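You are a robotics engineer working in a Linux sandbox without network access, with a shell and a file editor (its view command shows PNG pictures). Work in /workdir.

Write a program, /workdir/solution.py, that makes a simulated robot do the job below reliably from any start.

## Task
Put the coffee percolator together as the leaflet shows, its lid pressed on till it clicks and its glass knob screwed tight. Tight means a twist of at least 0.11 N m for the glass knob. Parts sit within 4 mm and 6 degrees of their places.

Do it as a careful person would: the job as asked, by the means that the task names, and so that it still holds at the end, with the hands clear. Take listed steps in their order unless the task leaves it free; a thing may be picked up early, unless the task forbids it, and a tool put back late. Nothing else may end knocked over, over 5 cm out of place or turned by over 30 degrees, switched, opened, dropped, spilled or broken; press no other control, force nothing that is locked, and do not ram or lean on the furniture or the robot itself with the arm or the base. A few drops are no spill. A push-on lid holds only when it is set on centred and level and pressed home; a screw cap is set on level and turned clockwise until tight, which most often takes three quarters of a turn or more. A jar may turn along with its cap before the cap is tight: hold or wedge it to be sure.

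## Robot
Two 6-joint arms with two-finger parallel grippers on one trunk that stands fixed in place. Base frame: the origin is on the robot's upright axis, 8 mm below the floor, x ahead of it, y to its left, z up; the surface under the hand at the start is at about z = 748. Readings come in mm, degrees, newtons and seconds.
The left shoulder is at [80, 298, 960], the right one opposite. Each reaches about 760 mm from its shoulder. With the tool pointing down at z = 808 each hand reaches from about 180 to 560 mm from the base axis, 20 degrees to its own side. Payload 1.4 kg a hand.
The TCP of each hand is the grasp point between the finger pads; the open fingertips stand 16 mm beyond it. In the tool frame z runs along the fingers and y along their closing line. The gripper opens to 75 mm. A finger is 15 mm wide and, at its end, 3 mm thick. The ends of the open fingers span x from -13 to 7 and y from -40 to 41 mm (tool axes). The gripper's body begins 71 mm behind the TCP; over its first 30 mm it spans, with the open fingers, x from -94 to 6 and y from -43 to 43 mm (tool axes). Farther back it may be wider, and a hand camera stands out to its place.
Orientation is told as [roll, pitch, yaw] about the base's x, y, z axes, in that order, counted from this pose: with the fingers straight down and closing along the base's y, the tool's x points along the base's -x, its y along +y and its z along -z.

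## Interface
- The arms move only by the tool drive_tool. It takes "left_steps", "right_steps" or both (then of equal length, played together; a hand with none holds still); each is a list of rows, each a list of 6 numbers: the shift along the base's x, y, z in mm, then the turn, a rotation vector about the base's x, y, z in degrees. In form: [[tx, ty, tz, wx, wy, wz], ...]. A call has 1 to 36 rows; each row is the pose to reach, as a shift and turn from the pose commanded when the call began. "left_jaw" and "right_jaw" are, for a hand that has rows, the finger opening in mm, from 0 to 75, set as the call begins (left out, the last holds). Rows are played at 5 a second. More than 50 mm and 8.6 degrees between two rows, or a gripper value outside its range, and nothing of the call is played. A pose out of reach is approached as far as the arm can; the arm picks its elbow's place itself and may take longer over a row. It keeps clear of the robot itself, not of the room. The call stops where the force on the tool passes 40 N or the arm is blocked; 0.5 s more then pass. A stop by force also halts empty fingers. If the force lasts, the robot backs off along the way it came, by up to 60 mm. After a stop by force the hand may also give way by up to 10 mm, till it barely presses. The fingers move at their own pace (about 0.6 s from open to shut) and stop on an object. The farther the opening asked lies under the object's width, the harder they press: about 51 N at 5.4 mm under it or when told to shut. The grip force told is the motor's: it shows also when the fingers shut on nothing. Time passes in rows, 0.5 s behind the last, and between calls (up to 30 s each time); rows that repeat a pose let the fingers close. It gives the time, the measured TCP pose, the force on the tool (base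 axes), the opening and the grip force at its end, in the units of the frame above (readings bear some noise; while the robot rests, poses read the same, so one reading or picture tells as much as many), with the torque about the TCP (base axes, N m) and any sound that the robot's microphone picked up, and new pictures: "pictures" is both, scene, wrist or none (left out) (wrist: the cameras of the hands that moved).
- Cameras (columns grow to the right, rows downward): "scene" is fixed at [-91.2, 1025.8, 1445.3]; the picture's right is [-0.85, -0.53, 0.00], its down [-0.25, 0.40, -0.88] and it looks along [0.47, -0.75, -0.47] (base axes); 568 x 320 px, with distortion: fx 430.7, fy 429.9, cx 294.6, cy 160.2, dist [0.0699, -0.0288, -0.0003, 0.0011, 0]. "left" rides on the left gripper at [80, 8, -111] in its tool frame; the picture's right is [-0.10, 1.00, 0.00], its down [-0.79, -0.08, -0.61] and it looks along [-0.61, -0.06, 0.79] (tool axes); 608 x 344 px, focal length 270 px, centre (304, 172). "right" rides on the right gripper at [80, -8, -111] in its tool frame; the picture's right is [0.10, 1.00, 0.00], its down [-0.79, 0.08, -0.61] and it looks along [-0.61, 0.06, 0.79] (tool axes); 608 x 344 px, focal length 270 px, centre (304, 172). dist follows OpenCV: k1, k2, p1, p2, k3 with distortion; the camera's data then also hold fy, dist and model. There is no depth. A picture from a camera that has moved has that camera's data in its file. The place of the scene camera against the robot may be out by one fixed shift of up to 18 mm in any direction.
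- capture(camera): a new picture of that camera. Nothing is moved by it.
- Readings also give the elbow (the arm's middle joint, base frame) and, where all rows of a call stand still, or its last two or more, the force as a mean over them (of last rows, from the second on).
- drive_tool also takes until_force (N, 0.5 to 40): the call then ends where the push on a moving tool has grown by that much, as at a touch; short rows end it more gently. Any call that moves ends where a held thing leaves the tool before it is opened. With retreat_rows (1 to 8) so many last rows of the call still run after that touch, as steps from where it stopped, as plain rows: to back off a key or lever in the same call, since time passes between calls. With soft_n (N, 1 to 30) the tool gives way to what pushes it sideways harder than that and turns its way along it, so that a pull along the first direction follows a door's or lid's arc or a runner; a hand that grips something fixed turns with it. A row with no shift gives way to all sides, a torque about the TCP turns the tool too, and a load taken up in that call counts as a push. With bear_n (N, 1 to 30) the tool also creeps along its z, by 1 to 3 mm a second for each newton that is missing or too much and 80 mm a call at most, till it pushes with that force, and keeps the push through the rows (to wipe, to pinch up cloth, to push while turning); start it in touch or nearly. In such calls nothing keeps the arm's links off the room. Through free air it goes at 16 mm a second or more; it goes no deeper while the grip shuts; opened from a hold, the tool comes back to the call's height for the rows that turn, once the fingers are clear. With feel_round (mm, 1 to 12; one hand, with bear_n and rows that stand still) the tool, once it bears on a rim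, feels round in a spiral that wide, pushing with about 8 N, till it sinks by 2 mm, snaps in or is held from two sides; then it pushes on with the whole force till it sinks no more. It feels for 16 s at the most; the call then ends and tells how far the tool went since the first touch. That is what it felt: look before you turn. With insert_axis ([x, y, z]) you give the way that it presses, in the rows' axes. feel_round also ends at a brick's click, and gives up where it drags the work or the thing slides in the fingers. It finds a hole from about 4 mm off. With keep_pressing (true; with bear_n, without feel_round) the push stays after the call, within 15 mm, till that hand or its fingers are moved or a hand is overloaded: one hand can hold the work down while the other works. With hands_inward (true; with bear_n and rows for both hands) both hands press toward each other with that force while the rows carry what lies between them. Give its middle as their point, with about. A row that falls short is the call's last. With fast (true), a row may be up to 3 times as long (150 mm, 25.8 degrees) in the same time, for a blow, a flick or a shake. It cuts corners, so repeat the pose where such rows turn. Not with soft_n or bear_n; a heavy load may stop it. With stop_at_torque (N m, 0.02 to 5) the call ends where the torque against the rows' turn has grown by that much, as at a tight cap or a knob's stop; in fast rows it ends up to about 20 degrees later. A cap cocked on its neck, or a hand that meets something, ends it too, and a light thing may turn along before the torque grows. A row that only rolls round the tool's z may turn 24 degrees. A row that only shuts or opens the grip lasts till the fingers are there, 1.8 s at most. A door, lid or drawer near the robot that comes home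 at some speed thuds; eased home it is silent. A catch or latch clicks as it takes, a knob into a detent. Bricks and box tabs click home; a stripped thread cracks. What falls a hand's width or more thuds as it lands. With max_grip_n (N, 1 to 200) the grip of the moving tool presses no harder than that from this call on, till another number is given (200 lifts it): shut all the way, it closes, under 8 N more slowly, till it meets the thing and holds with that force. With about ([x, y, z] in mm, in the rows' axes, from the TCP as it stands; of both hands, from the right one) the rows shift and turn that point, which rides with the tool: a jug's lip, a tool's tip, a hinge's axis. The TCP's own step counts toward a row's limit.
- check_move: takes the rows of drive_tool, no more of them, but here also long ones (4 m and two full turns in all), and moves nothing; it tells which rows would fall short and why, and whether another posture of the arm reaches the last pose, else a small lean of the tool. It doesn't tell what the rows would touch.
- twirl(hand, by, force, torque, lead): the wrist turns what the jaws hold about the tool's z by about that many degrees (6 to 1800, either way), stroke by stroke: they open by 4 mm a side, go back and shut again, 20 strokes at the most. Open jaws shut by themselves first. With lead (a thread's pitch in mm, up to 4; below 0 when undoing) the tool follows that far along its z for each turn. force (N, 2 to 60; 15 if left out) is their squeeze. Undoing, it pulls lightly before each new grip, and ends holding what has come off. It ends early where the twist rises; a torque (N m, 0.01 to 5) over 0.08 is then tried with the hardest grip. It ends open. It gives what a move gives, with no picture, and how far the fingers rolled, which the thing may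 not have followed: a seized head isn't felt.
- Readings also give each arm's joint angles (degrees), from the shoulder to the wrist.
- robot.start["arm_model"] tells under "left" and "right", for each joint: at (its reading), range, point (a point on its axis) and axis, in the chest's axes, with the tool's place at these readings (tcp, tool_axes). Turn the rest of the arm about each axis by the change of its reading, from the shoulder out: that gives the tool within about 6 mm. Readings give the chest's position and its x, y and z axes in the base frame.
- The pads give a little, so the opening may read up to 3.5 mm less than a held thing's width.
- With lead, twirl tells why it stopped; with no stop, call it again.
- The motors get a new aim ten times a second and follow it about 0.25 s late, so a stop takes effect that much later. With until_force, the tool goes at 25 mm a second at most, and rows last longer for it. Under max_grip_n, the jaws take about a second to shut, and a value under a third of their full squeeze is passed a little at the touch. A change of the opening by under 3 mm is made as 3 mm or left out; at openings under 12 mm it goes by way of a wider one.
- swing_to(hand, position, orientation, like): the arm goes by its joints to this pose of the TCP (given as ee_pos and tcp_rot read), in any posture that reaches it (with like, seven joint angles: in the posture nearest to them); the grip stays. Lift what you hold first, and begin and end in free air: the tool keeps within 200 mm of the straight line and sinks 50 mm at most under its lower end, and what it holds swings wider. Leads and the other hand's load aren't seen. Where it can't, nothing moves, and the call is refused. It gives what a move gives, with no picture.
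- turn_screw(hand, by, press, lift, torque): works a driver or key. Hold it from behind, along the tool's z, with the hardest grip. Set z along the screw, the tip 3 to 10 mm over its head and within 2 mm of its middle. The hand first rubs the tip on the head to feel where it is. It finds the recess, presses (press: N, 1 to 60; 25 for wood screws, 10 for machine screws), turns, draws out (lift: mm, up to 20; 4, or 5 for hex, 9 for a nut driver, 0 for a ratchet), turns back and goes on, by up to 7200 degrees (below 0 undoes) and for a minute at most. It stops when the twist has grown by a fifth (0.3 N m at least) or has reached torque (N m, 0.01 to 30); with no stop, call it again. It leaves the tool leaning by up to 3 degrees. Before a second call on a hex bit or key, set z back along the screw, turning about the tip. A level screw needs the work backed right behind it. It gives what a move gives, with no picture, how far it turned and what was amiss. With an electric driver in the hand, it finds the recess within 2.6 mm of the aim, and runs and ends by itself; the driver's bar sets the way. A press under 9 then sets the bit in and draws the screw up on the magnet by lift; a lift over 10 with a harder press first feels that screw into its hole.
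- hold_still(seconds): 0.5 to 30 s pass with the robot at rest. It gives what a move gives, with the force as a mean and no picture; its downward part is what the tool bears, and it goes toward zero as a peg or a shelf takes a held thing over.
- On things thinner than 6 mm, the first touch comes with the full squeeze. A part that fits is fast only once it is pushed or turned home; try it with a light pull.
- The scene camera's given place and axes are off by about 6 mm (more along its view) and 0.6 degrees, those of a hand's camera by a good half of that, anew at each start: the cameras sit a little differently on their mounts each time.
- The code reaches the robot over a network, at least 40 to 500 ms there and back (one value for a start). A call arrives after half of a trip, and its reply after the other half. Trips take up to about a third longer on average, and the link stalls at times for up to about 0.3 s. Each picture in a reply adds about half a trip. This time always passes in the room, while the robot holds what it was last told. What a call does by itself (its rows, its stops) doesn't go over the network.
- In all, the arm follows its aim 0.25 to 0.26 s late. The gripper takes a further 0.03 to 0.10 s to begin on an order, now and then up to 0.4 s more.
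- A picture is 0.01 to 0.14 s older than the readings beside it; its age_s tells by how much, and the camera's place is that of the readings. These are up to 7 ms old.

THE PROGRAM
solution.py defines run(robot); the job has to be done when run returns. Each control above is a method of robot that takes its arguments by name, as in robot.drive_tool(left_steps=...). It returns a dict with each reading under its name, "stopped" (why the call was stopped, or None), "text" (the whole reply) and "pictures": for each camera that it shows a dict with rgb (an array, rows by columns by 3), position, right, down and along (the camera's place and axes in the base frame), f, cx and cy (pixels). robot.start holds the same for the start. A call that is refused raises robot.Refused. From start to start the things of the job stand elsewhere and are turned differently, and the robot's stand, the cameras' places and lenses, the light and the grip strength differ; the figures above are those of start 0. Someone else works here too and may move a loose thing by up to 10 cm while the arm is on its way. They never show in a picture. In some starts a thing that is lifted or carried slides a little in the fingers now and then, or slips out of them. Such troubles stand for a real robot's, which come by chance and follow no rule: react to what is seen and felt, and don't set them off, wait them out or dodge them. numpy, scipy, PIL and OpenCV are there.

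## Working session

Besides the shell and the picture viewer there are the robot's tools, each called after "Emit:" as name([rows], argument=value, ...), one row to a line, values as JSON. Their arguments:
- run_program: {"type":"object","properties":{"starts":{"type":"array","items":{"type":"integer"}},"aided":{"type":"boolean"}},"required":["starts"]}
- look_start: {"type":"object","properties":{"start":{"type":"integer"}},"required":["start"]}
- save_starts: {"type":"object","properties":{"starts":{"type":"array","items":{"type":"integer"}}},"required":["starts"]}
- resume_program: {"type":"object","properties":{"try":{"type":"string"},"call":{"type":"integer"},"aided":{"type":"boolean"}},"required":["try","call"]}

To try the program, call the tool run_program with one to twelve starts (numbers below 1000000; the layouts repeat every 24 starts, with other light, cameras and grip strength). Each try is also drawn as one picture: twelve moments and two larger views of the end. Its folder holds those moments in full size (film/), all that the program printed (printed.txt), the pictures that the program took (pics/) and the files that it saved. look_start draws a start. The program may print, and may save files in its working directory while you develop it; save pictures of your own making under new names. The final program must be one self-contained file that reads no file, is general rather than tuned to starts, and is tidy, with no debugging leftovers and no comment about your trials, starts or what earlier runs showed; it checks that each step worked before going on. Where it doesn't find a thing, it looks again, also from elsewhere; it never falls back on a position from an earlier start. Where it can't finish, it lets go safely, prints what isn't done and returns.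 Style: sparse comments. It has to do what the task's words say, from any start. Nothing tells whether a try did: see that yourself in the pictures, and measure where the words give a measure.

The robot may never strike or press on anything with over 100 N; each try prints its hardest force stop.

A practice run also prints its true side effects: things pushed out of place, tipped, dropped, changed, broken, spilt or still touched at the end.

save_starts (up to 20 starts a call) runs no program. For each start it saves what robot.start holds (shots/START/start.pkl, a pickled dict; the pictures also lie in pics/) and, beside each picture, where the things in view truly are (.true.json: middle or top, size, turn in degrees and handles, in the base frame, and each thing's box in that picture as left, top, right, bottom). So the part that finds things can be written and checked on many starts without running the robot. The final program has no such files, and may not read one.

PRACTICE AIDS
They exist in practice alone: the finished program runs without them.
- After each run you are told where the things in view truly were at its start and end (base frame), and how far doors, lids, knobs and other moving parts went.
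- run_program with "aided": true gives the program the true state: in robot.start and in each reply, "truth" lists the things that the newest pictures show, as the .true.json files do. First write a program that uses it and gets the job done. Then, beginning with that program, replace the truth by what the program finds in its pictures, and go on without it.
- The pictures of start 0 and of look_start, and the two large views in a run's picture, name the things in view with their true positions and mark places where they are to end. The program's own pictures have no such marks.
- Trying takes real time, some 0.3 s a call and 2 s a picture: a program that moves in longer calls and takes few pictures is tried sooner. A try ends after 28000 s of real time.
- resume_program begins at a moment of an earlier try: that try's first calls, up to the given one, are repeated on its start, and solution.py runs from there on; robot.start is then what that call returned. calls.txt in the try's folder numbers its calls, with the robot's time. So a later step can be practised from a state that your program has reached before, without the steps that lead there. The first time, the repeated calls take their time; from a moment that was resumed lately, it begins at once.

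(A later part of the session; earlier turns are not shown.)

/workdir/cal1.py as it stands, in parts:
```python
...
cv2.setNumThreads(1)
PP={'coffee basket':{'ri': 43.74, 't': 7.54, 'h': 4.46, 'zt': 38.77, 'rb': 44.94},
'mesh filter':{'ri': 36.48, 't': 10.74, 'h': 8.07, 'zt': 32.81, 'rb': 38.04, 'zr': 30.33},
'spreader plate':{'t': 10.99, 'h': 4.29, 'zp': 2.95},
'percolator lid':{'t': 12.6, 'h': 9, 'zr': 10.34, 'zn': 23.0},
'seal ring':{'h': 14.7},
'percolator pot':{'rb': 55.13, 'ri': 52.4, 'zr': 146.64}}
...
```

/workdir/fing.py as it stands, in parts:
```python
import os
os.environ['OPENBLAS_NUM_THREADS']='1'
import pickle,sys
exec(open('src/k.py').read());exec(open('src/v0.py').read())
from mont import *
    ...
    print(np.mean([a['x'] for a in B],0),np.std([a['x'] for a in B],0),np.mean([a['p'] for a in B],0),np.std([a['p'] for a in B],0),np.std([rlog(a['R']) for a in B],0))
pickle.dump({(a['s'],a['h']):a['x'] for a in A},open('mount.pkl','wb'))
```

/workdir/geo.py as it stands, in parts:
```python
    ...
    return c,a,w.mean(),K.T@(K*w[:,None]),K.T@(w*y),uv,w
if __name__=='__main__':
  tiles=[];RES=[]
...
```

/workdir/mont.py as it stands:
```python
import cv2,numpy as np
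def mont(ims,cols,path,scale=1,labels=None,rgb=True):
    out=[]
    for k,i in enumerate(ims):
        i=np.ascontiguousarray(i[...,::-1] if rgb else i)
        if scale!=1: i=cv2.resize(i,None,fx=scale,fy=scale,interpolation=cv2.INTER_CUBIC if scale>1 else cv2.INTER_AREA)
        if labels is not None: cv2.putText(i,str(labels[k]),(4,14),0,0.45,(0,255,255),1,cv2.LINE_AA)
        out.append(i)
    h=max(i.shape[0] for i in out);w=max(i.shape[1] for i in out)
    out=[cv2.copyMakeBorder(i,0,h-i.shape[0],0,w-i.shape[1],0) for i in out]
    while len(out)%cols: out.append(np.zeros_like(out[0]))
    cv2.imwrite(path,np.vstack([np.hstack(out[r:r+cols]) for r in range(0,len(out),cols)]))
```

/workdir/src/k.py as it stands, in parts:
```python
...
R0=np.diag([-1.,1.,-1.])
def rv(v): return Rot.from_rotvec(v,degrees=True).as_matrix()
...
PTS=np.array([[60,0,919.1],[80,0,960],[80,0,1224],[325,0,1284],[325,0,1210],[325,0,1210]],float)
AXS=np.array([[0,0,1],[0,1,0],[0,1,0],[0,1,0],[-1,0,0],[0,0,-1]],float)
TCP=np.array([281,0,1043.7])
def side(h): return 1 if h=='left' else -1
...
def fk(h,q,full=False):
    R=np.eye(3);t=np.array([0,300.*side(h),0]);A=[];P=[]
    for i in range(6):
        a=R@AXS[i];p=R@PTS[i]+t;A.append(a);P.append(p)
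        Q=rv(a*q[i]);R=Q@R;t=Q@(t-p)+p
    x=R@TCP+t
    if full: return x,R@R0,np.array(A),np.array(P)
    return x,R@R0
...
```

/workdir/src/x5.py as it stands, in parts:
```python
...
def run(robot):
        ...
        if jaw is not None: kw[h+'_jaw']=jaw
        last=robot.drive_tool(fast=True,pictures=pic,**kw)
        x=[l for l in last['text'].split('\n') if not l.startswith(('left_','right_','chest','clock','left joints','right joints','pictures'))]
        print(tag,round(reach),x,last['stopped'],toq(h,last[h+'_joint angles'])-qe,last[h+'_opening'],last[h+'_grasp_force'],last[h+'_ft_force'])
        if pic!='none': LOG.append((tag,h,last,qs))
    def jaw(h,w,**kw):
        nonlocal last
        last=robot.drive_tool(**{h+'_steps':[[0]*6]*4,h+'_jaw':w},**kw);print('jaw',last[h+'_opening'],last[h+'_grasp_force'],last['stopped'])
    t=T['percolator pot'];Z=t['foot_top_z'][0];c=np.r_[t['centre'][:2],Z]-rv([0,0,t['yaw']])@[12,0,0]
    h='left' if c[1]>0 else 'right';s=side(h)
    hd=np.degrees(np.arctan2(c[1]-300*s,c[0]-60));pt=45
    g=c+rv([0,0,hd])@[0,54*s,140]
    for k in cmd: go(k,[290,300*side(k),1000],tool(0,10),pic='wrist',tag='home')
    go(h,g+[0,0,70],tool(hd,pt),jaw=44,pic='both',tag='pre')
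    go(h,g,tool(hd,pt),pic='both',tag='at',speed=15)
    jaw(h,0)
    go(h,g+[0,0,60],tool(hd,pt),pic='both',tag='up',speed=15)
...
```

View /workdir/runs/011_start1/film.png

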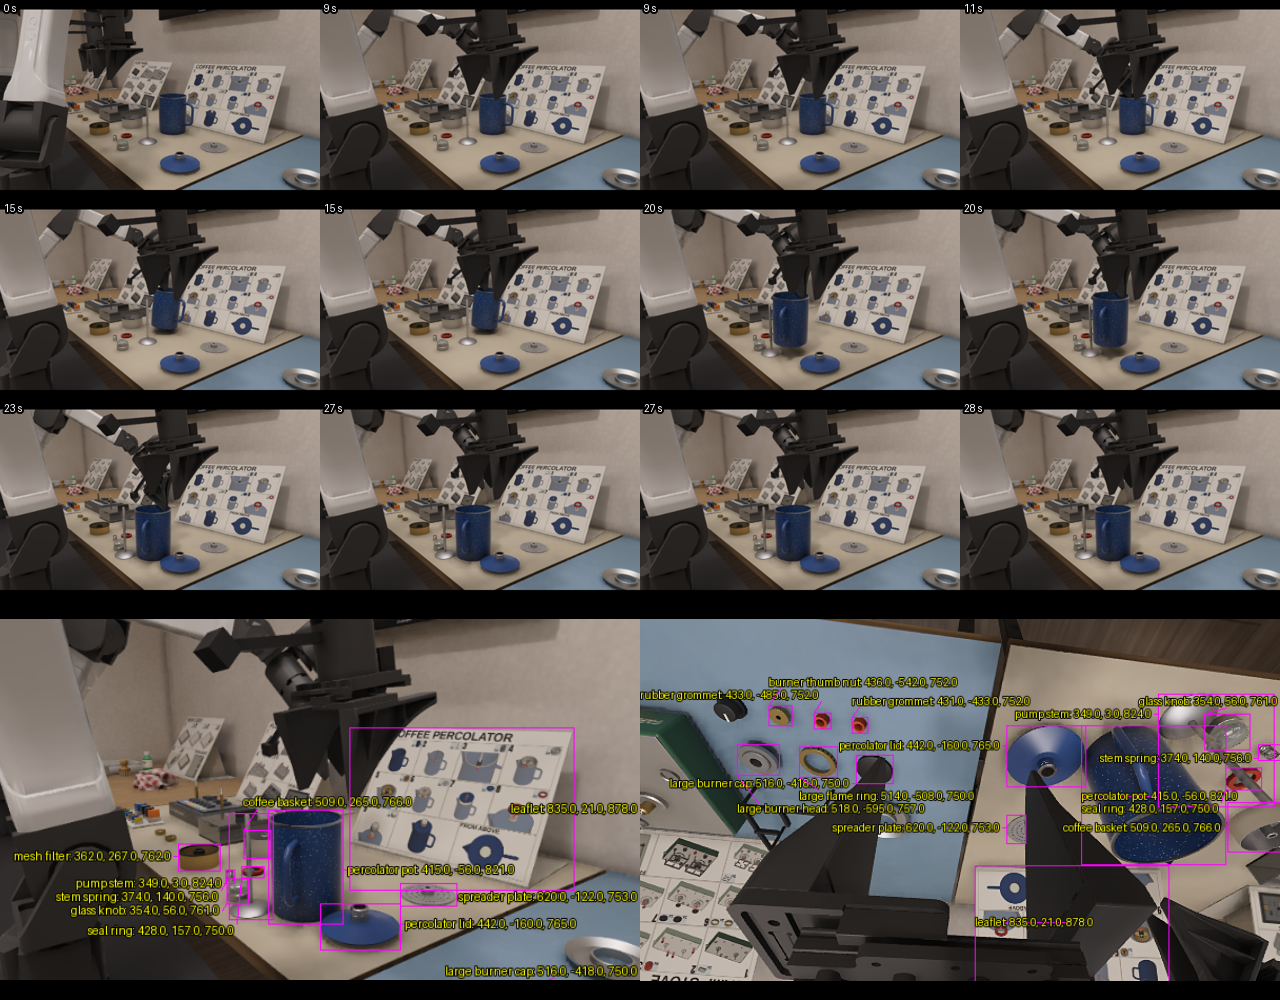

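```bash
cd /workdir
cat > t.py <<'E'
import pickle
from mont import *
L=pickle.load(open('runs/011_start1/log.pkl','rb'))
mont([l[2]['pictures'][l[1]]['rgb'] for l in L[2:]]+[L[5][2]['pictures']['scene']['rgb']],2,'pics/m.png')
E
python3 t.py
```

```text
(no output)
```

View /workdir/pics/m.png

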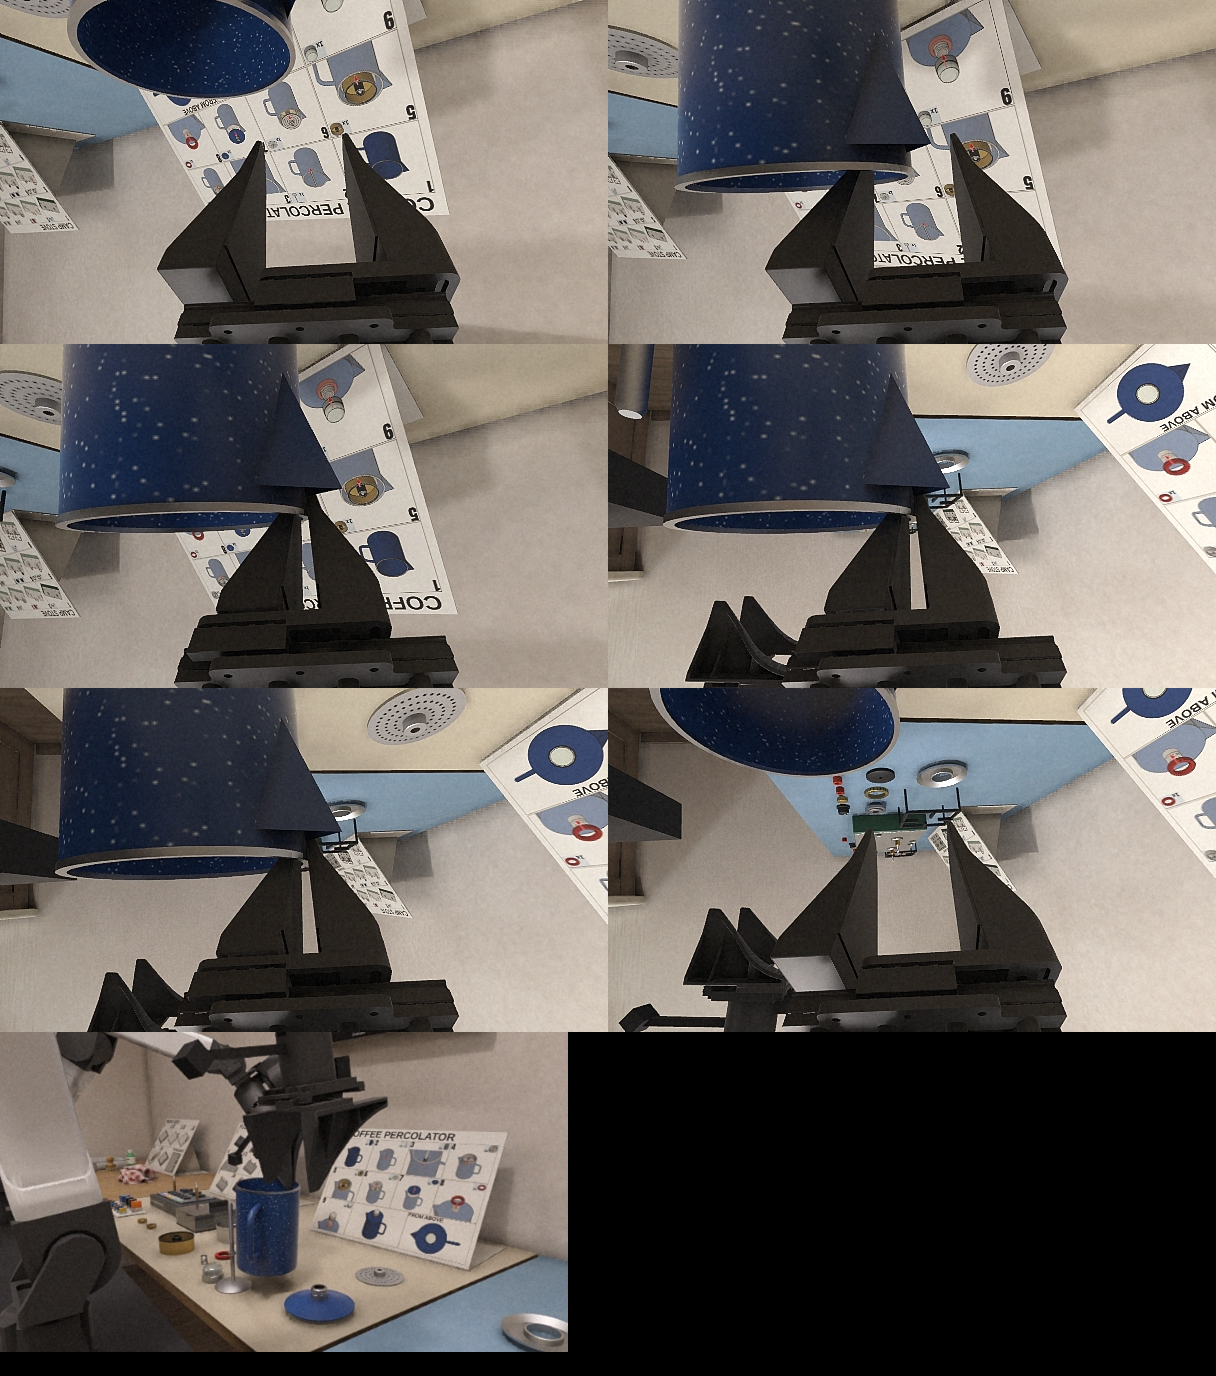

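```bash
cd /workdir && cat > cal3.py <<'E'
import os
os.environ['OPENBLAS_NUM_THREADS']='1'
import pickle,sys
exec(open('src/k.py').read())
np.set_printoptions(precision=2,suppress=True,linewidth=190,formatter={'float':lambda x:'%5.2f'%x})
D=pickle.load(open('res.pkl','rb'));MT=pickle.load(open('mount.pkl','rb'))
MID={'coffee basket':30,'mesh filter':20,'spreader plate':4,'percolator lid':15,'seal ring':4,'percolator pot':90}
names=list(MID)
def tau(h,q):
    x,R,A,P=fk(h,q,True)
    ms=[(1.0,P[2],2),(.8,P[3],3),(.4,P[4],4),(.9,x+R@[-35,0,-105],6)]
    return np.array([sum(np.cross(p-P[i],[0,0,-9.81*m])@A[i]/1000 for m,p,k in ms if i<k) for i in range(6)])
def feats(h,q,dq):
    t=tau(h,q);s=np.sign(dq) if dq is not None else np.zeros(6)
    F=[]
    E=np.eye(6)
    for k in G:
        j=int(k[1])-1
        F.append(E[j]*{'c':t[j],'b':s[j],'g':np.tanh(t[j]/.03),'s':q[j]/100,'q':(q[j]/100)**2}[k[0]])
    return np.array(F).reshape(-1,6).T
def solve(G_,per=0.,show=False,smount=(.7,.2),base=0):
    global G;G=G_;ng=len(G)+7
    S=[]
    for s in range(24,36):
        O=[o for o in D if o[0]==s and o[10]>.55]
        S.append(dict(s=s,O=O,x=np.zeros(37+2*len(G)+12),F={o[1]:feats(o[2],o[4],o[11]) for o in O}))
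    g=np.zeros(ng)
    sig=np.r_[np.tile(np.r_[[4]*6,[smount[0]]*3,[smount[1]]*3],2),.4,[.4]*10,3,3,[per+1e-4]*(2*len(G)),np.tile([3,3,3,.5,.5,1e-3],2)*(base+1e-4)]
    for it in range(8):
        HH=np.diag(1/np.r_[[3]*len(G),3,3,3,.5,.5,.5,1]**2);bb=-HH@g;tot=[];cost=0
        for d in S:
            x=d['x'];J=[];K=[];r=[]
            for o in d['O']:
                h=o[2];a=0 if h=='left' else 1;y=x[12*a:12*a+12];F=d['F'][o[1]];ip=37+a*len(G);ib=37+2*len(G)+6*a
                m=MT[d['s'],h]+y[6:]+g[-7:-1]
                p0,R0_=fk(h,o[4]);p,R,A,P=fk(h,o[4]+y[:6]+F@(g[:-7]+x[ip:ip+len(G)]),True);Q=R@R0_.T
                cp=p+Q@(o[5]-p0)+R@m[:3];cR=rv(R@m[3:])@Q@o[6];B=rv(x[ib+3:ib+6]);cp=P[0]+B@(cp-P[0])+x[ib:ib+3];cR=B@cR
                k=names.index(o[3]);X=o[9]+[x[25+2*k],x[26+2*k],x[24]+MID[o[3]]]
                mm=(o[7]+o[8]*MID[o[3]]-o[5])@o[6];mm[2]*=1+g[-1]/100;e=(X-cp)@cR;w=100*(.2 if k==4 else .5)
                res=np.r_[(e[:2]/e[2]-mm[:2]/mm[2])*270,(e[2]/mm[2]-1)*w]
                De=np.array([[270/e[2],0,-270*e[0]/e[2]**2],[0,270/e[2],-270*e[1]/e[2]**2],[0,0,w/mm[2]]])@cR.T
                Jq=-De@np.cross(A,X-P).T*np.pi/180;Jm=np.c_[-De@R,-De@np.cross(R.T,X-cp).T*np.pi/180]
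                j=np.zeros((3,len(x)));j[:,12*a:12*a+6]=Jq;j[:,12*a+6:12*a+12]=Jm;j[:,24]=De[:,2];j[:,25+2*k:27+2*k]=De[:,:2];j[:,ip:ip+len(G)]=Jq@F
                j[:,ib:ib+6]=np.c_[-De,-De@np.cross(np.eye(3),X-P[0]).T*np.pi/180]
                n2=res@res/.4**2;ww=1/.4/np.sqrt(1+n2/(9 if it>2 else 1000));cost+=9*np.log(1+n2/9)
                J.append(j*ww);K.append(np.c_[Jq@F,Jm,np.r_[mm[:2]/mm[2]*2.7,-w/100]]*ww);r.append(res*ww);tot.append(res)
            J,K,r=np.vstack(J),np.vstack(K),np.concatenate(r);cost+=((x/sig)**2).sum()
            H=J.T@J+np.diag(1/sig**2);C=J.T@K;b=-J.T@r-x/sig**2;d['sol']=(H,C,b);cost+=np.linalg.slogdet(H*sig*sig[:,None])[1]
            HH+=K.T@K-C.T@np.linalg.solve(H,C);bb+=-K.T@r-C.T@np.linalg.solve(H,b)
        dg=np.linalg.solve(HH,bb);g+=dg
        for d in S: H,C,b=d['sol'];d['x']+=np.linalg.solve(H,b-C@dg)
    tot=abs(np.array(tot));print(G,per,smount,base,'cost %.0f'%cost,len(tot),np.median(tot,0),np.percentile(tot,90,0));print('   ',g,'+-',np.sqrt(np.diag(np.linalg.inv(HH)))[:len(G)])
    if show:
        X=np.array([d['x'][:24] for d in S]).reshape(-1,2,12);print(X.mean(0),X.std(0),sep='\n')
    return S
if __name__=='__main__':
    solve([])
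    c=['c2','c3','c4','c5']
    solve(c)
    solve(c+['b1','b2','b3','b4','b5','b6'])
    solve(c+['g4','g5','g6'])
    solve(c+['s1','s2','s3','s4','s5','s6'])
    solve(c,base=1)
    solve(c,per=.1)
    solve(c,smount=(2,.5),show=True)
E
time python3 cal3.py
```

```text
[] 0.0 (0.7, 0.2) 0 cost 6143 572 [ 0.55  0.44  0.43] [ 2.15  1.59  1.03]
    [ 0.23  0.11 -9.20  0.05 -0.31 -0.06 -0.48] +- []
['c2', 'c3', 'c4', 'c5'] 0.0 (0.7, 0.2) 0 cost 6120 572 [ 0.55  0.44  0.43] [ 2.13  1.62  1.03]
    [ 0.00  0.33 -0.17  0.86  0.52  0.17 -6.83  0.06 -0.30 -0.08 -0.38] +- [ 0.01  0.07  0.09  0.23]
['c2', 'c3', 'c4', 'c5', 'b1', 'b2', 'b3', 'b4', 'b5', 'b6'] 0.0 (0.7, 0.2) 0 cost 5978 572 [ 0.51  0.40  0.42] [ 1.98  1.58  1.03]
    [-0.00  0.28 -0.08  0.91 -0.06 -0.04 -0.05 -0.04 -0.03 -0.10 -0.58  0.49 -6.37  0.09 -0.30 -0.01 -0.63] +- [ 0.01  0.07  0.09  0.24  0.01  0.01  0.01  0.01  0.01  0.01]
['c2', 'c3', 'c4', 'c5', 'g4', 'g5', 'g6'] 0.0 (0.7, 0.2) 0 cost 6077 572 [ 0.55  0.43  0.42] [ 2.02  1.48  1.03]
    [-0.01  0.22  0.15 -0.72 -0.03  0.15  2.96  1.14  0.15 -5.89  0.06 -0.35 -0.08 -0.32] +- [ 0.01  0.07  0.10  0.34  0.01  0.02  0.73]
['c2', 'c3', 'c4', 'c5', 's1', 's2', 's3', 's4', 's5', 's6'] 0.0 (0.7, 0.2) 0 cost 5970 572 [ 0.50  0.40  0.46] [ 1.94  1.63  1.07]
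    [ 0.29  0.02 -0.14  2.97 -0.62 -4.09 -0.16 -0.36  1.73 -0.09  0.15  0.41 -6.75  0.07 -0.15 -0.06 -0.55] +- [ 0.07  0.12  0.13  0.59  0.05  0.93  0.14  0.42  0.55  0.07]
['c2', 'c3', 'c4', 'c5'] 0.0 (0.7, 0.2) 1 cost 4555 572 [ 0.36  0.22  0.37] [ 1.08  0.59  1.04]
    [ 0.01 -0.03  0.34  0.80  1.30 -0.24 -4.01 -0.02 -0.34  0.02 -0.74] +- [ 0.01  0.07  0.09  0.24]
['c2', 'c3', 'c4', 'c5'] 0.1 (0.7, 0.2) 0 cost 5898 572 [ 0.51  0.36  0.42] [ 2.05  1.35  1.02]
    [-0.01  0.25 -0.07  0.58  0.98 -0.09 -7.81  0.06 -0.38 -0.16 -0.47] +- [ 0.02  0.07  0.09  0.24]
['c2', 'c3', 'c4', 'c5'] 0.0 (2, 0.5) 0 cost 6048 572 [ 0.52  0.40  0.43] [ 2.05  1.45  1.02]
    [ 0.01  0.32 -0.11  1.20 -0.20  0.27 -6.49  0.02 -0.28 -0.14 -0.50] +- [ 0.01  0.07  0.09  0.24]
[[ 0.37  0.72 -1.91  0.66 -0.61  0.24  0.10 -0.83 -0.74 -0.07  0.04  0.11]
 [-0.73  1.10 -2.44  1.71  0.02 -0.87 -0.11  0.84  0.50  0.07 -0.06 -0.12]]
[[ 0.56  1.05  0.81  1.62  0.89  1.87  1.69  2.59  2.37  0.28  0.28  0.34]
 [ 0.79  0.60  0.69  1.32  1.36  2.00  2.42  1.34  1.65  0.28  0.41  0.18]]
real	0m11.295s
user	0m11.205s
sys	0m0.038s
```

```bash
cd /workdir && cat > cal4.py <<'E'
from cal3 import *
MTm=np.array([-.8,0,3.2,0,0,0])
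# per arm: 7x6 link errors, 6 mount, f, k1, 6 backlash, 6 compliance, 6 gravity-side backlash
NA=42+6+2+18
def chain(h,q,y):
    R=np.eye(3);t=np.array([0,300.*side(h),0]);Rs=[];P=[]
    for i in range(7):
        c=PTS[min(i,5)];p=R@c+t;Rs.append(R);P.append(p)
        Q=rv(R@y[6*i+3:6*i+6]);
        if i<6: Q=Q@rv(R@AXS[i]*q[i])
        t=Q@(t-p)+p+R@y[6*i:6*i+3];R=Q@R
    return R@TCP+t,R@R0,Rs,P
def lin(d):
    x=d['x'];J=[];r=[];V=[]
    for o in d['O']:
        h=o[2];a=0 if h=='left' else 1;y=x[NA*a:NA*a+NA];t=tau(h,o[4]);sg=np.sign(o[11]) if o[11] is not None else np.zeros(6)
        F=np.c_[np.diag(sg),np.diag(t),np.diag(np.tanh(t/.03))]
        m=MT[d['s'],h]-MTm+y[42:48]
        p0,R0_=fk(h,o[4]);p,R,Rs,P=chain(h,o[4]+F@y[50:],y);Q=R@R0_.T
        cp=p+Q@(o[5]-p0)+R@m[:3];cR=rv(R@m[3:])@Q@o[6]
        k=names.index(o[3]);X=o[9]+[x[2*NA+1+2*k],x[2*NA+2+2*k],x[2*NA]+MID[o[3]]]
        mm=(o[7]+o[8]*MID[o[3]]-o[5])@o[6];u=mm[:2]/mm[2];r2=u@u;e=(X-cp)@cR;w=100*(.15 if k==4 else .3)
        L=np.array([np.r_[u*2.7,-w/100],np.r_[u*2.7*r2,-w/100*2*r2]]).T
        res=np.r_[(e[:2]/e[2]-u)*270,(e[2]/mm[2]-1)*w]+L@y[48:50]
        De=np.array([[270/e[2],0,-270*e[0]/e[2]**2],[0,270/e[2],-270*e[1]/e[2]**2],[0,0,w/mm[2]]])@cR.T
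        six=lambda R,p:np.c_[-De@R,-De@np.cross(R.T,X-p).T*np.pi/180]
        Jl=[six(Rs[i],P[i]) for i in range(7)];Jq=np.array([Jl[i][:,3:]@AXS[i] for i in range(6)]).T
        j=np.zeros((3,len(x)));j[:,NA*a:NA*a+NA]=np.hstack(Jl+[six(R,cp),L,Jq@F]);j[:,2*NA]=De[:,2];j[:,2*NA+1+2*k:2*NA+3+2*k]=De[:,:2]
        J.append(j);r.append(res)
    return np.vstack(J),np.concatenate(r)
S=[dict(s=s,O=[o for o in D if o[0]==s and o[10]>.55],x=np.zeros(2*NA+13)) for s in range(24,36)]
sa=np.r_[np.tile([1,1,1,.3,.3,.3],7),[.7]*3,[.2]*3,.5,.5,[.1]*6,[.1]*6,[.1]*6]
for i in range(6): sa[6*i+3:6*i+6]+=abs(AXS[i])*2
mu=np.zeros(NA);sn=.3
for it in range(80):
    sig=np.r_[sa,sa,.4,[.35]*10,2,2];m0=np.r_[mu,mu,[0]*13];X=[];Gm=[];tot=[];HH=np.diag(1/np.r_[np.tile([1,1,1,.3,.3,.3],7),2,2,2,.3,.3,.3,.5,.5,[.5]*18]**2);bb=-HH@mu
    for d in S:
        if it<6 or it%10==0: d['J'],d['r']=lin(d)
        J,r=d['J'],d['r'];n2=(r.reshape(-1,3)**2).sum(1)/sn**2;w=np.repeat(1/sn**2/(1+n2/(9 if it>2 else 1e4)),3)
        H=J.T@(J*w[:,None])+np.diag(sig**-2);C=np.linalg.inv(H);dx=C@(-J.T@(w*r)-(d['x']-m0)/sig**2);d['x']+=dx;d['r']=r+J@dx
        X+=list((d['x']-m0)[:2*NA].reshape(2,-1));Gm+=list((1-np.diag(C)/sig**2)[:2*NA].reshape(2,-1));tot+=list(abs(d['r']).reshape(-1,3))
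        B=np.r_[np.eye(NA),np.eye(NA),np.zeros((13,NA))];HH+=B.T@(np.diag(sig**-2)-C/sig**2/sig[:,None]**2)@B;bb+=B.T@((d['x']-m0)/sig**2)
    if it>5:
        if it%2: sa=np.sqrt((np.sum(np.square(X),0)+1e-6)/(np.sum(Gm,0)+1))
        else: mu=mu+np.linalg.solve(HH,bb)
print(np.median(tot,0),np.percentile(tot,90,0))
for nm,a,b in [(f'link{i}',6*i,6*i+6) for i in range(7)]+[('mount',42,48),('lens',48,50),('back',50,56),('comp',56,62),('gback',62,68)]: print(nm,'\t',mu[a:b],sa[a:b])
E
time python3 cal4.py
```

```text
[ 0.19  0.17  0.25] [ 0.62  0.53  0.76]
link0 	 [ 1.18  0.07  0.03 -0.16 -0.67 -0.14] [ 9.71  2.10  0.00  0.00  0.07  0.25]
link1 	 [-0.52  0.42  0.01  0.07  0.22 -0.16] [ 1.75  0.00  0.00  0.38  0.11  0.00]
link2 	 [ 0.34  0.39 -0.11 -0.05  0.03  0.12] [ 0.00  0.00  0.90  0.24  0.00  0.11]
link3 	 [-0.54  0.38  0.26  0.15  0.18  0.24] [ 0.00  0.00  0.00  0.55  2.16  0.00]
link4 	 [-0.11  0.42  0.57  0.07  0.12  0.09] [ 0.00  0.00  0.00  1.21  0.00  0.55]
link5 	 [-0.12 -0.77  0.15  0.07  0.22  0.06] [ 0.00  2.77  0.00  0.00  0.00  1.67]
link6 	 [-0.06 -0.01  0.16 -0.01 -0.09  0.04] [ 0.00  0.00  0.00  0.06  0.12  0.00]
mount 	 [ 0.21 -0.06 -0.40  0.04 -0.18 -0.06] [ 0.00  0.00  0.00  0.00  0.00  0.00]
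lens 	 [-0.64 -0.04] [ 0.00  0.00]
back 	 [ 0.01  0.00  0.01 -0.01 -0.03 -0.06] [ 0.04  0.00  0.00  0.00  0.05  0.04]
comp 	 [ 0.00  0.01  0.03  0.14  1.24  0.01] [ 0.00  0.01  0.00  0.00  0.00  0.00]
gback 	 [ 0.00  0.61  0.08  0.04 -0.04  0.47] [ 0.00  0.00  0.00  0.00  0.05  0.00]
real	0m6.588s
user	0m6.527s
sys	0m0.056s
```

```bash
cd /workdir && cat >> cal4.py <<'E'
for d in S:
    x=d['x'];I=[0,1,5,9,21,22,27,29,31,35];print(d['s'],x[I],x[NA:][I])
E
time python3 cal4.py | tail -12
```

```text
24 [ 1.01  0.78 -0.19  0.15  0.10 -0.95  0.74  0.04 -2.01 -0.70] [ 5.16 -4.09 -0.56  0.05  0.47  0.72  2.24  0.19 -1.28  2.19]
25 [-7.87  3.58 -0.09 -0.17  0.37 -3.07 -0.50 -0.50 -4.20 -0.86] [ 3.53  2.36 -0.29  0.37  0.35  0.07 -1.32  0.48  2.31  3.02]
26 [ 5.92  0.69 -0.19  0.63  0.32  0.85  1.07 -0.28 -3.47  0.46] [-11.06 -3.07 -0.47  0.12  0.87 -3.64  0.52  0.26 -1.92 -1.26]
27 [ 5.51 -1.25 -0.23  0.19  0.67  0.62  0.14  0.43 -1.25 -3.01] [16.94 -4.55 -0.03 -0.36 -0.58  2.90  1.37 -0.14 -0.34 -0.92]
28 [-8.65 -1.12 -0.30 -0.01  0.45 -3.18  1.79 -0.36 -4.90  0.40] [ 2.42 -0.08  0.14  0.05  0.01 -0.94 -1.22  0.44 -0.93 -1.14]
29 [13.11  1.20  0.13 -0.08  0.01  1.91 -0.52 -0.50  0.86 -1.00] [23.77  1.88 -0.14  0.35  0.04  5.10 -1.10  0.59 -2.43  1.34]
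30 [ 2.61  0.36  0.03 -0.11  0.10  0.32  1.26 -0.51 -4.17  3.12] [ 1.12 -0.14 -0.04 -0.14  0.30 -0.86 -0.07 -0.25 -2.59  2.04]
31 [15.43  1.60 -0.18 -0.00  0.16  2.87 -0.06  0.13 -0.40  0.92] [10.22 -1.39 -0.39  0.10  0.29  1.32  0.57  0.83  3.23  1.33]
32 [-5.28  0.65 -0.03  0.17 -0.26 -2.11  1.05 -0.31 -3.30 -0.94] [15.00 -2.15  0.01 -0.38 -1.15  2.69  0.44 -0.63  2.23 -2.37]
33 [11.06  1.55  0.06  0.06 -0.08  2.66  0.17  0.14 -0.74 -1.04] [ 9.24  1.67 -0.23  0.72  0.42  1.64 -1.69  0.98  1.21  0.87]
34 [11.19  0.18 -0.25 -0.08 -0.07  1.92  1.51 -0.40 -1.30  0.64] [16.36  1.30  0.13 -0.32  0.00  2.95 -2.89  0.82  3.92 -1.66]
35 [-2.11  1.51 -0.43  0.57  1.48 -0.99  0.01  1.01 -3.09  2.97] [ 5.41  0.56  0.01 -0.13 -0.31  0.70 -0.87  0.03  0.12 -0.90]
real	0m6.734s
user	0m6.698s
sys	0m0.028s
```

```bash
cd /workdir && python3 - <<'E'
s=open('cal4.py').read()
s=s.replace("def lin(d):\n    x=d['x'];","""TM=np.eye(2*NA+13)
_x,_,_A,_P=fk('left',np.array([0,26,4,-30,0,0.]),True)
for a in(0,NA):
    for i in range(6): TM[a:a+3,a+6*i+3+abs(AXS[i]).argmax()]=-np.cross(_A[i]*AXS[i].sum(),_x-_P[i])*np.pi/180*[1,float(sys.argv[1]),float(sys.argv[2])]
def lin(d):
    x=TM@d['x'];""").replace("return np.vstack(J),","return np.vstack(J)@TM,").replace("I=[0,1,5,9,21,22,27,29,31,35]","I=[0,1,2,5,10,16,22,27,35]")
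open('cal5.py','w').write(s)
E
python3 cal5.py 1 1; python3 cal5.py 0 0 | head -13
```

```text
[ 0.21  0.18  0.26] [ 0.65  0.54  0.76]
link0 	 [ 0.65 -0.27 -0.24 -0.15 -0.68 -0.11] [ 0.00  0.00  0.00  0.00  0.11  0.00]
link1 	 [-0.35  0.57 -0.26  0.10  0.17 -0.25] [ 0.00  0.00  0.00  0.36  0.00  0.26]
link2 	 [ 0.49  0.57  0.03 -0.08  0.24  0.14] [ 0.00  0.00  0.00  0.23  0.00  0.08]
link3 	 [-0.54  0.59 -0.06  0.13  0.27  0.27] [ 0.00  0.00  0.00  0.53  2.19  0.00]
link4 	 [-0.11  0.53  0.26  0.10 -0.05  0.11] [ 0.00  0.00  0.00  0.76  0.00  0.57]
link5 	 [-0.13 -1.04 -0.07  0.04  0.16  0.04] [ 0.00  2.57  0.00  0.84  0.14  1.66]
link6 	 [-0.05 -0.01 -0.03 -0.05 -0.12  0.05] [ 0.00  0.00  0.00  0.06  0.00  0.00]
mount 	 [ 0.20 -0.08  0.22  0.00 -0.15 -0.07] [ 0.00  0.00  0.00  0.00  0.13  0.00]
lens 	 [-0.69 -0.06] [ 0.00  0.00]
back 	 [ 0.01  0.00  0.01 -0.01 -0.03 -0.06] [ 0.04  0.00  0.00  0.00  0.05  0.04]
comp 	 [ 0.00  0.01  0.00  0.26  1.27  0.02] [ 0.00  0.01  0.00  0.00  0.00  0.00]
gback 	 [ 0.00  0.58 -0.01  0.04 -0.03  0.65] [ 0.00  0.00  0.00  0.00  0.05  0.00]
24 [ 0.65 -0.27 -0.24 -0.11  0.17  0.24 -0.53 -0.13 -0.71] [ 0.65 -0.27 -0.24 -0.11  0.17  0.24  0.93  2.11  2.03]
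25 [ 0.65 -0.27 -0.24 -0.11  0.17  0.24 -2.63 -1.22 -0.89] [ 0.65 -0.27 -0.24 -0.11  0.17  0.24  0.37 -0.14  3.04]
26 [ 0.65 -0.27 -0.24 -0.11  0.17  0.24  1.05  0.13  0.49] [ 0.65 -0.27 -0.24 -0.11  0.17  0.24 -3.35  0.97 -1.38]
27 [ 0.65 -0.27 -0.24 -0.11  0.17  0.24  0.93 -0.06 -2.97] [ 0.65 -0.27 -0.24 -0.11  0.17  0.24  3.40  1.43 -0.98]
28 [ 0.65 -0.27 -0.24 -0.11  0.17  0.24 -2.82  0.82  0.23] [ 0.65 -0.27 -0.24 -0.11  0.17  0.24 -0.32 -0.28 -1.38]
29 [ 0.65 -0.27 -0.24 -0.11  0.17  0.24  2.35 -0.50 -0.98] [ 0.65 -0.27 -0.24 -0.11  0.17  0.24  5.32 -0.19  1.25]
30 [ 0.65 -0.27 -0.24 -0.11  0.17  0.24  0.39  0.73  3.02] [ 0.65 -0.27 -0.24 -0.11  0.17  0.24 -0.42  0.44  2.03]
31 [ 0.65 -0.27 -0.24 -0.11  0.17  0.24  3.19 -0.23  0.91] [ 0.65 -0.27 -0.24 -0.11  0.17  0.24  1.72  0.69  1.25]
32 [ 0.65 -0.27 -0.24 -0.11  0.17  0.24 -1.81 -0.13 -0.95] [ 0.65 -0.27 -0.24 -0.11  0.17  0.24  3.08  0.35 -2.45]
33 [ 0.65 -0.27 -0.24 -0.11  0.17  0.24  2.77 -0.61 -0.82] [ 0.65 -0.27 -0.24 -0.11  0.17  0.24  1.86 -0.29  0.79]
34 [ 0.65 -0.27 -0.24 -0.11  0.17  0.24  2.20  0.36  0.66] [ 0.65 -0.27 -0.24 -0.11  0.17  0.24  3.27 -1.01 -1.74]
35 [ 0.65 -0.27 -0.24 -0.11  0.17  0.24 -0.81  0.26  2.84] [ 0.65 -0.27 -0.24 -0.11  0.17  0.24  0.91 -0.35 -0.89]
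[ 0.20  0.17  0.25] [ 0.64  0.54  0.76]
link0 	 [ 0.67  0.15  0.00 -0.17 -0.64 -0.17] [ 0.00  2.13  0.00  0.00  0.15  0.23]
link1 	 [-0.46  0.47 -0.03  0.07  0.23 -0.19] [ 0.00  0.00  0.00  0.38  0.15  0.00]
link2 	 [ 0.43  0.45  0.12 -0.07  0.28  0.14] [ 0.00  0.00  0.67  0.24  0.00  0.10]
link3 	 [-0.57  0.43  0.04  0.15  0.27  0.27] [ 0.00  0.00  0.00  0.55  2.16  0.00]
link4 	 [ 0.02  0.47  0.44  0.08 -0.04  0.11] [ 0.00  0.00  0.00  1.21  0.00  0.57]
link5 	 [ 0.01 -0.95  0.13  0.08  0.16  0.05] [ 0.00  2.82  0.00  0.00  0.12  1.66]
link6 	 [-0.06  0.01  0.12 -0.02 -0.09  0.04] [ 0.00  0.00  0.00  0.06  0.06  0.00]
mount 	 [ 0.26  0.01 -0.34  0.05 -0.16 -0.07] [ 0.00  0.00  0.00  0.00  0.10  0.00]
lens 	 [-0.58 -0.04] [ 0.00  0.00]
back 	 [ 0.01  0.00  0.01 -0.01 -0.03 -0.06] [ 0.04  0.00  0.00  0.00  0.04  0.04]
comp 	 [ 0.00  0.02  0.03  0.16  1.23  0.02] [ 0.00  0.01  0.00  0.00  0.00  0.00]
gback 	 [ 0.00  0.42 -0.13  0.05 -0.03  0.51] [ 0.00  0.00  0.00  0.00  0.06  0.00]
```

```bash
cd /workdir
cat > t.py <<'E'
import pickle,glob
exec(open('src/k.py').read());exec(open('src/v0.py').read())
from mont import *
B=[]
for f in sorted(glob.glob('runs/010*/log.pkl'))+['runs/009_start15/log.pkl','runs/004_start21/log.pkl']:
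    for l in pickle.load(open(f,'rb')):
        h,r=(l[0],l[3]) if l[0] in('left','right') else (l[1],l[2])
        if h not in r['pictures']: continue
        T={t['name']:t for t in r['truth']}
        if 'percolator pot' not in T: continue
        t=T['percolator pot'];c=np.r_[t['centre'][:2],t['foot_top_z'][0]]-rv([0,0,t['yaw']])@[12,0,0]
        p=r['pictures'][h];d=c-p['position'];x=np.array([p['right'],p['down'],p['along']])@d;uv=x[:2]/x[2]*270+[304,172]
        if x[2]>0 and 20<uv[0]<590 and 10<uv[1]<200: B.append((np.hypot(*d[:2])/-d[2],p['rgb'],uv))
B.sort(key=lambda b:b[0])
mont([(255*(cv2.getRectSubPix(b[1],(150,150),tuple(b[2]+[0,20]))/255)**.6).astype('u1') for b in B[:6]],3,'pics/m.png',3,[round(b[0],2) for b in B[:6]])
E
python3 t.py
```

```text
(no output)
```

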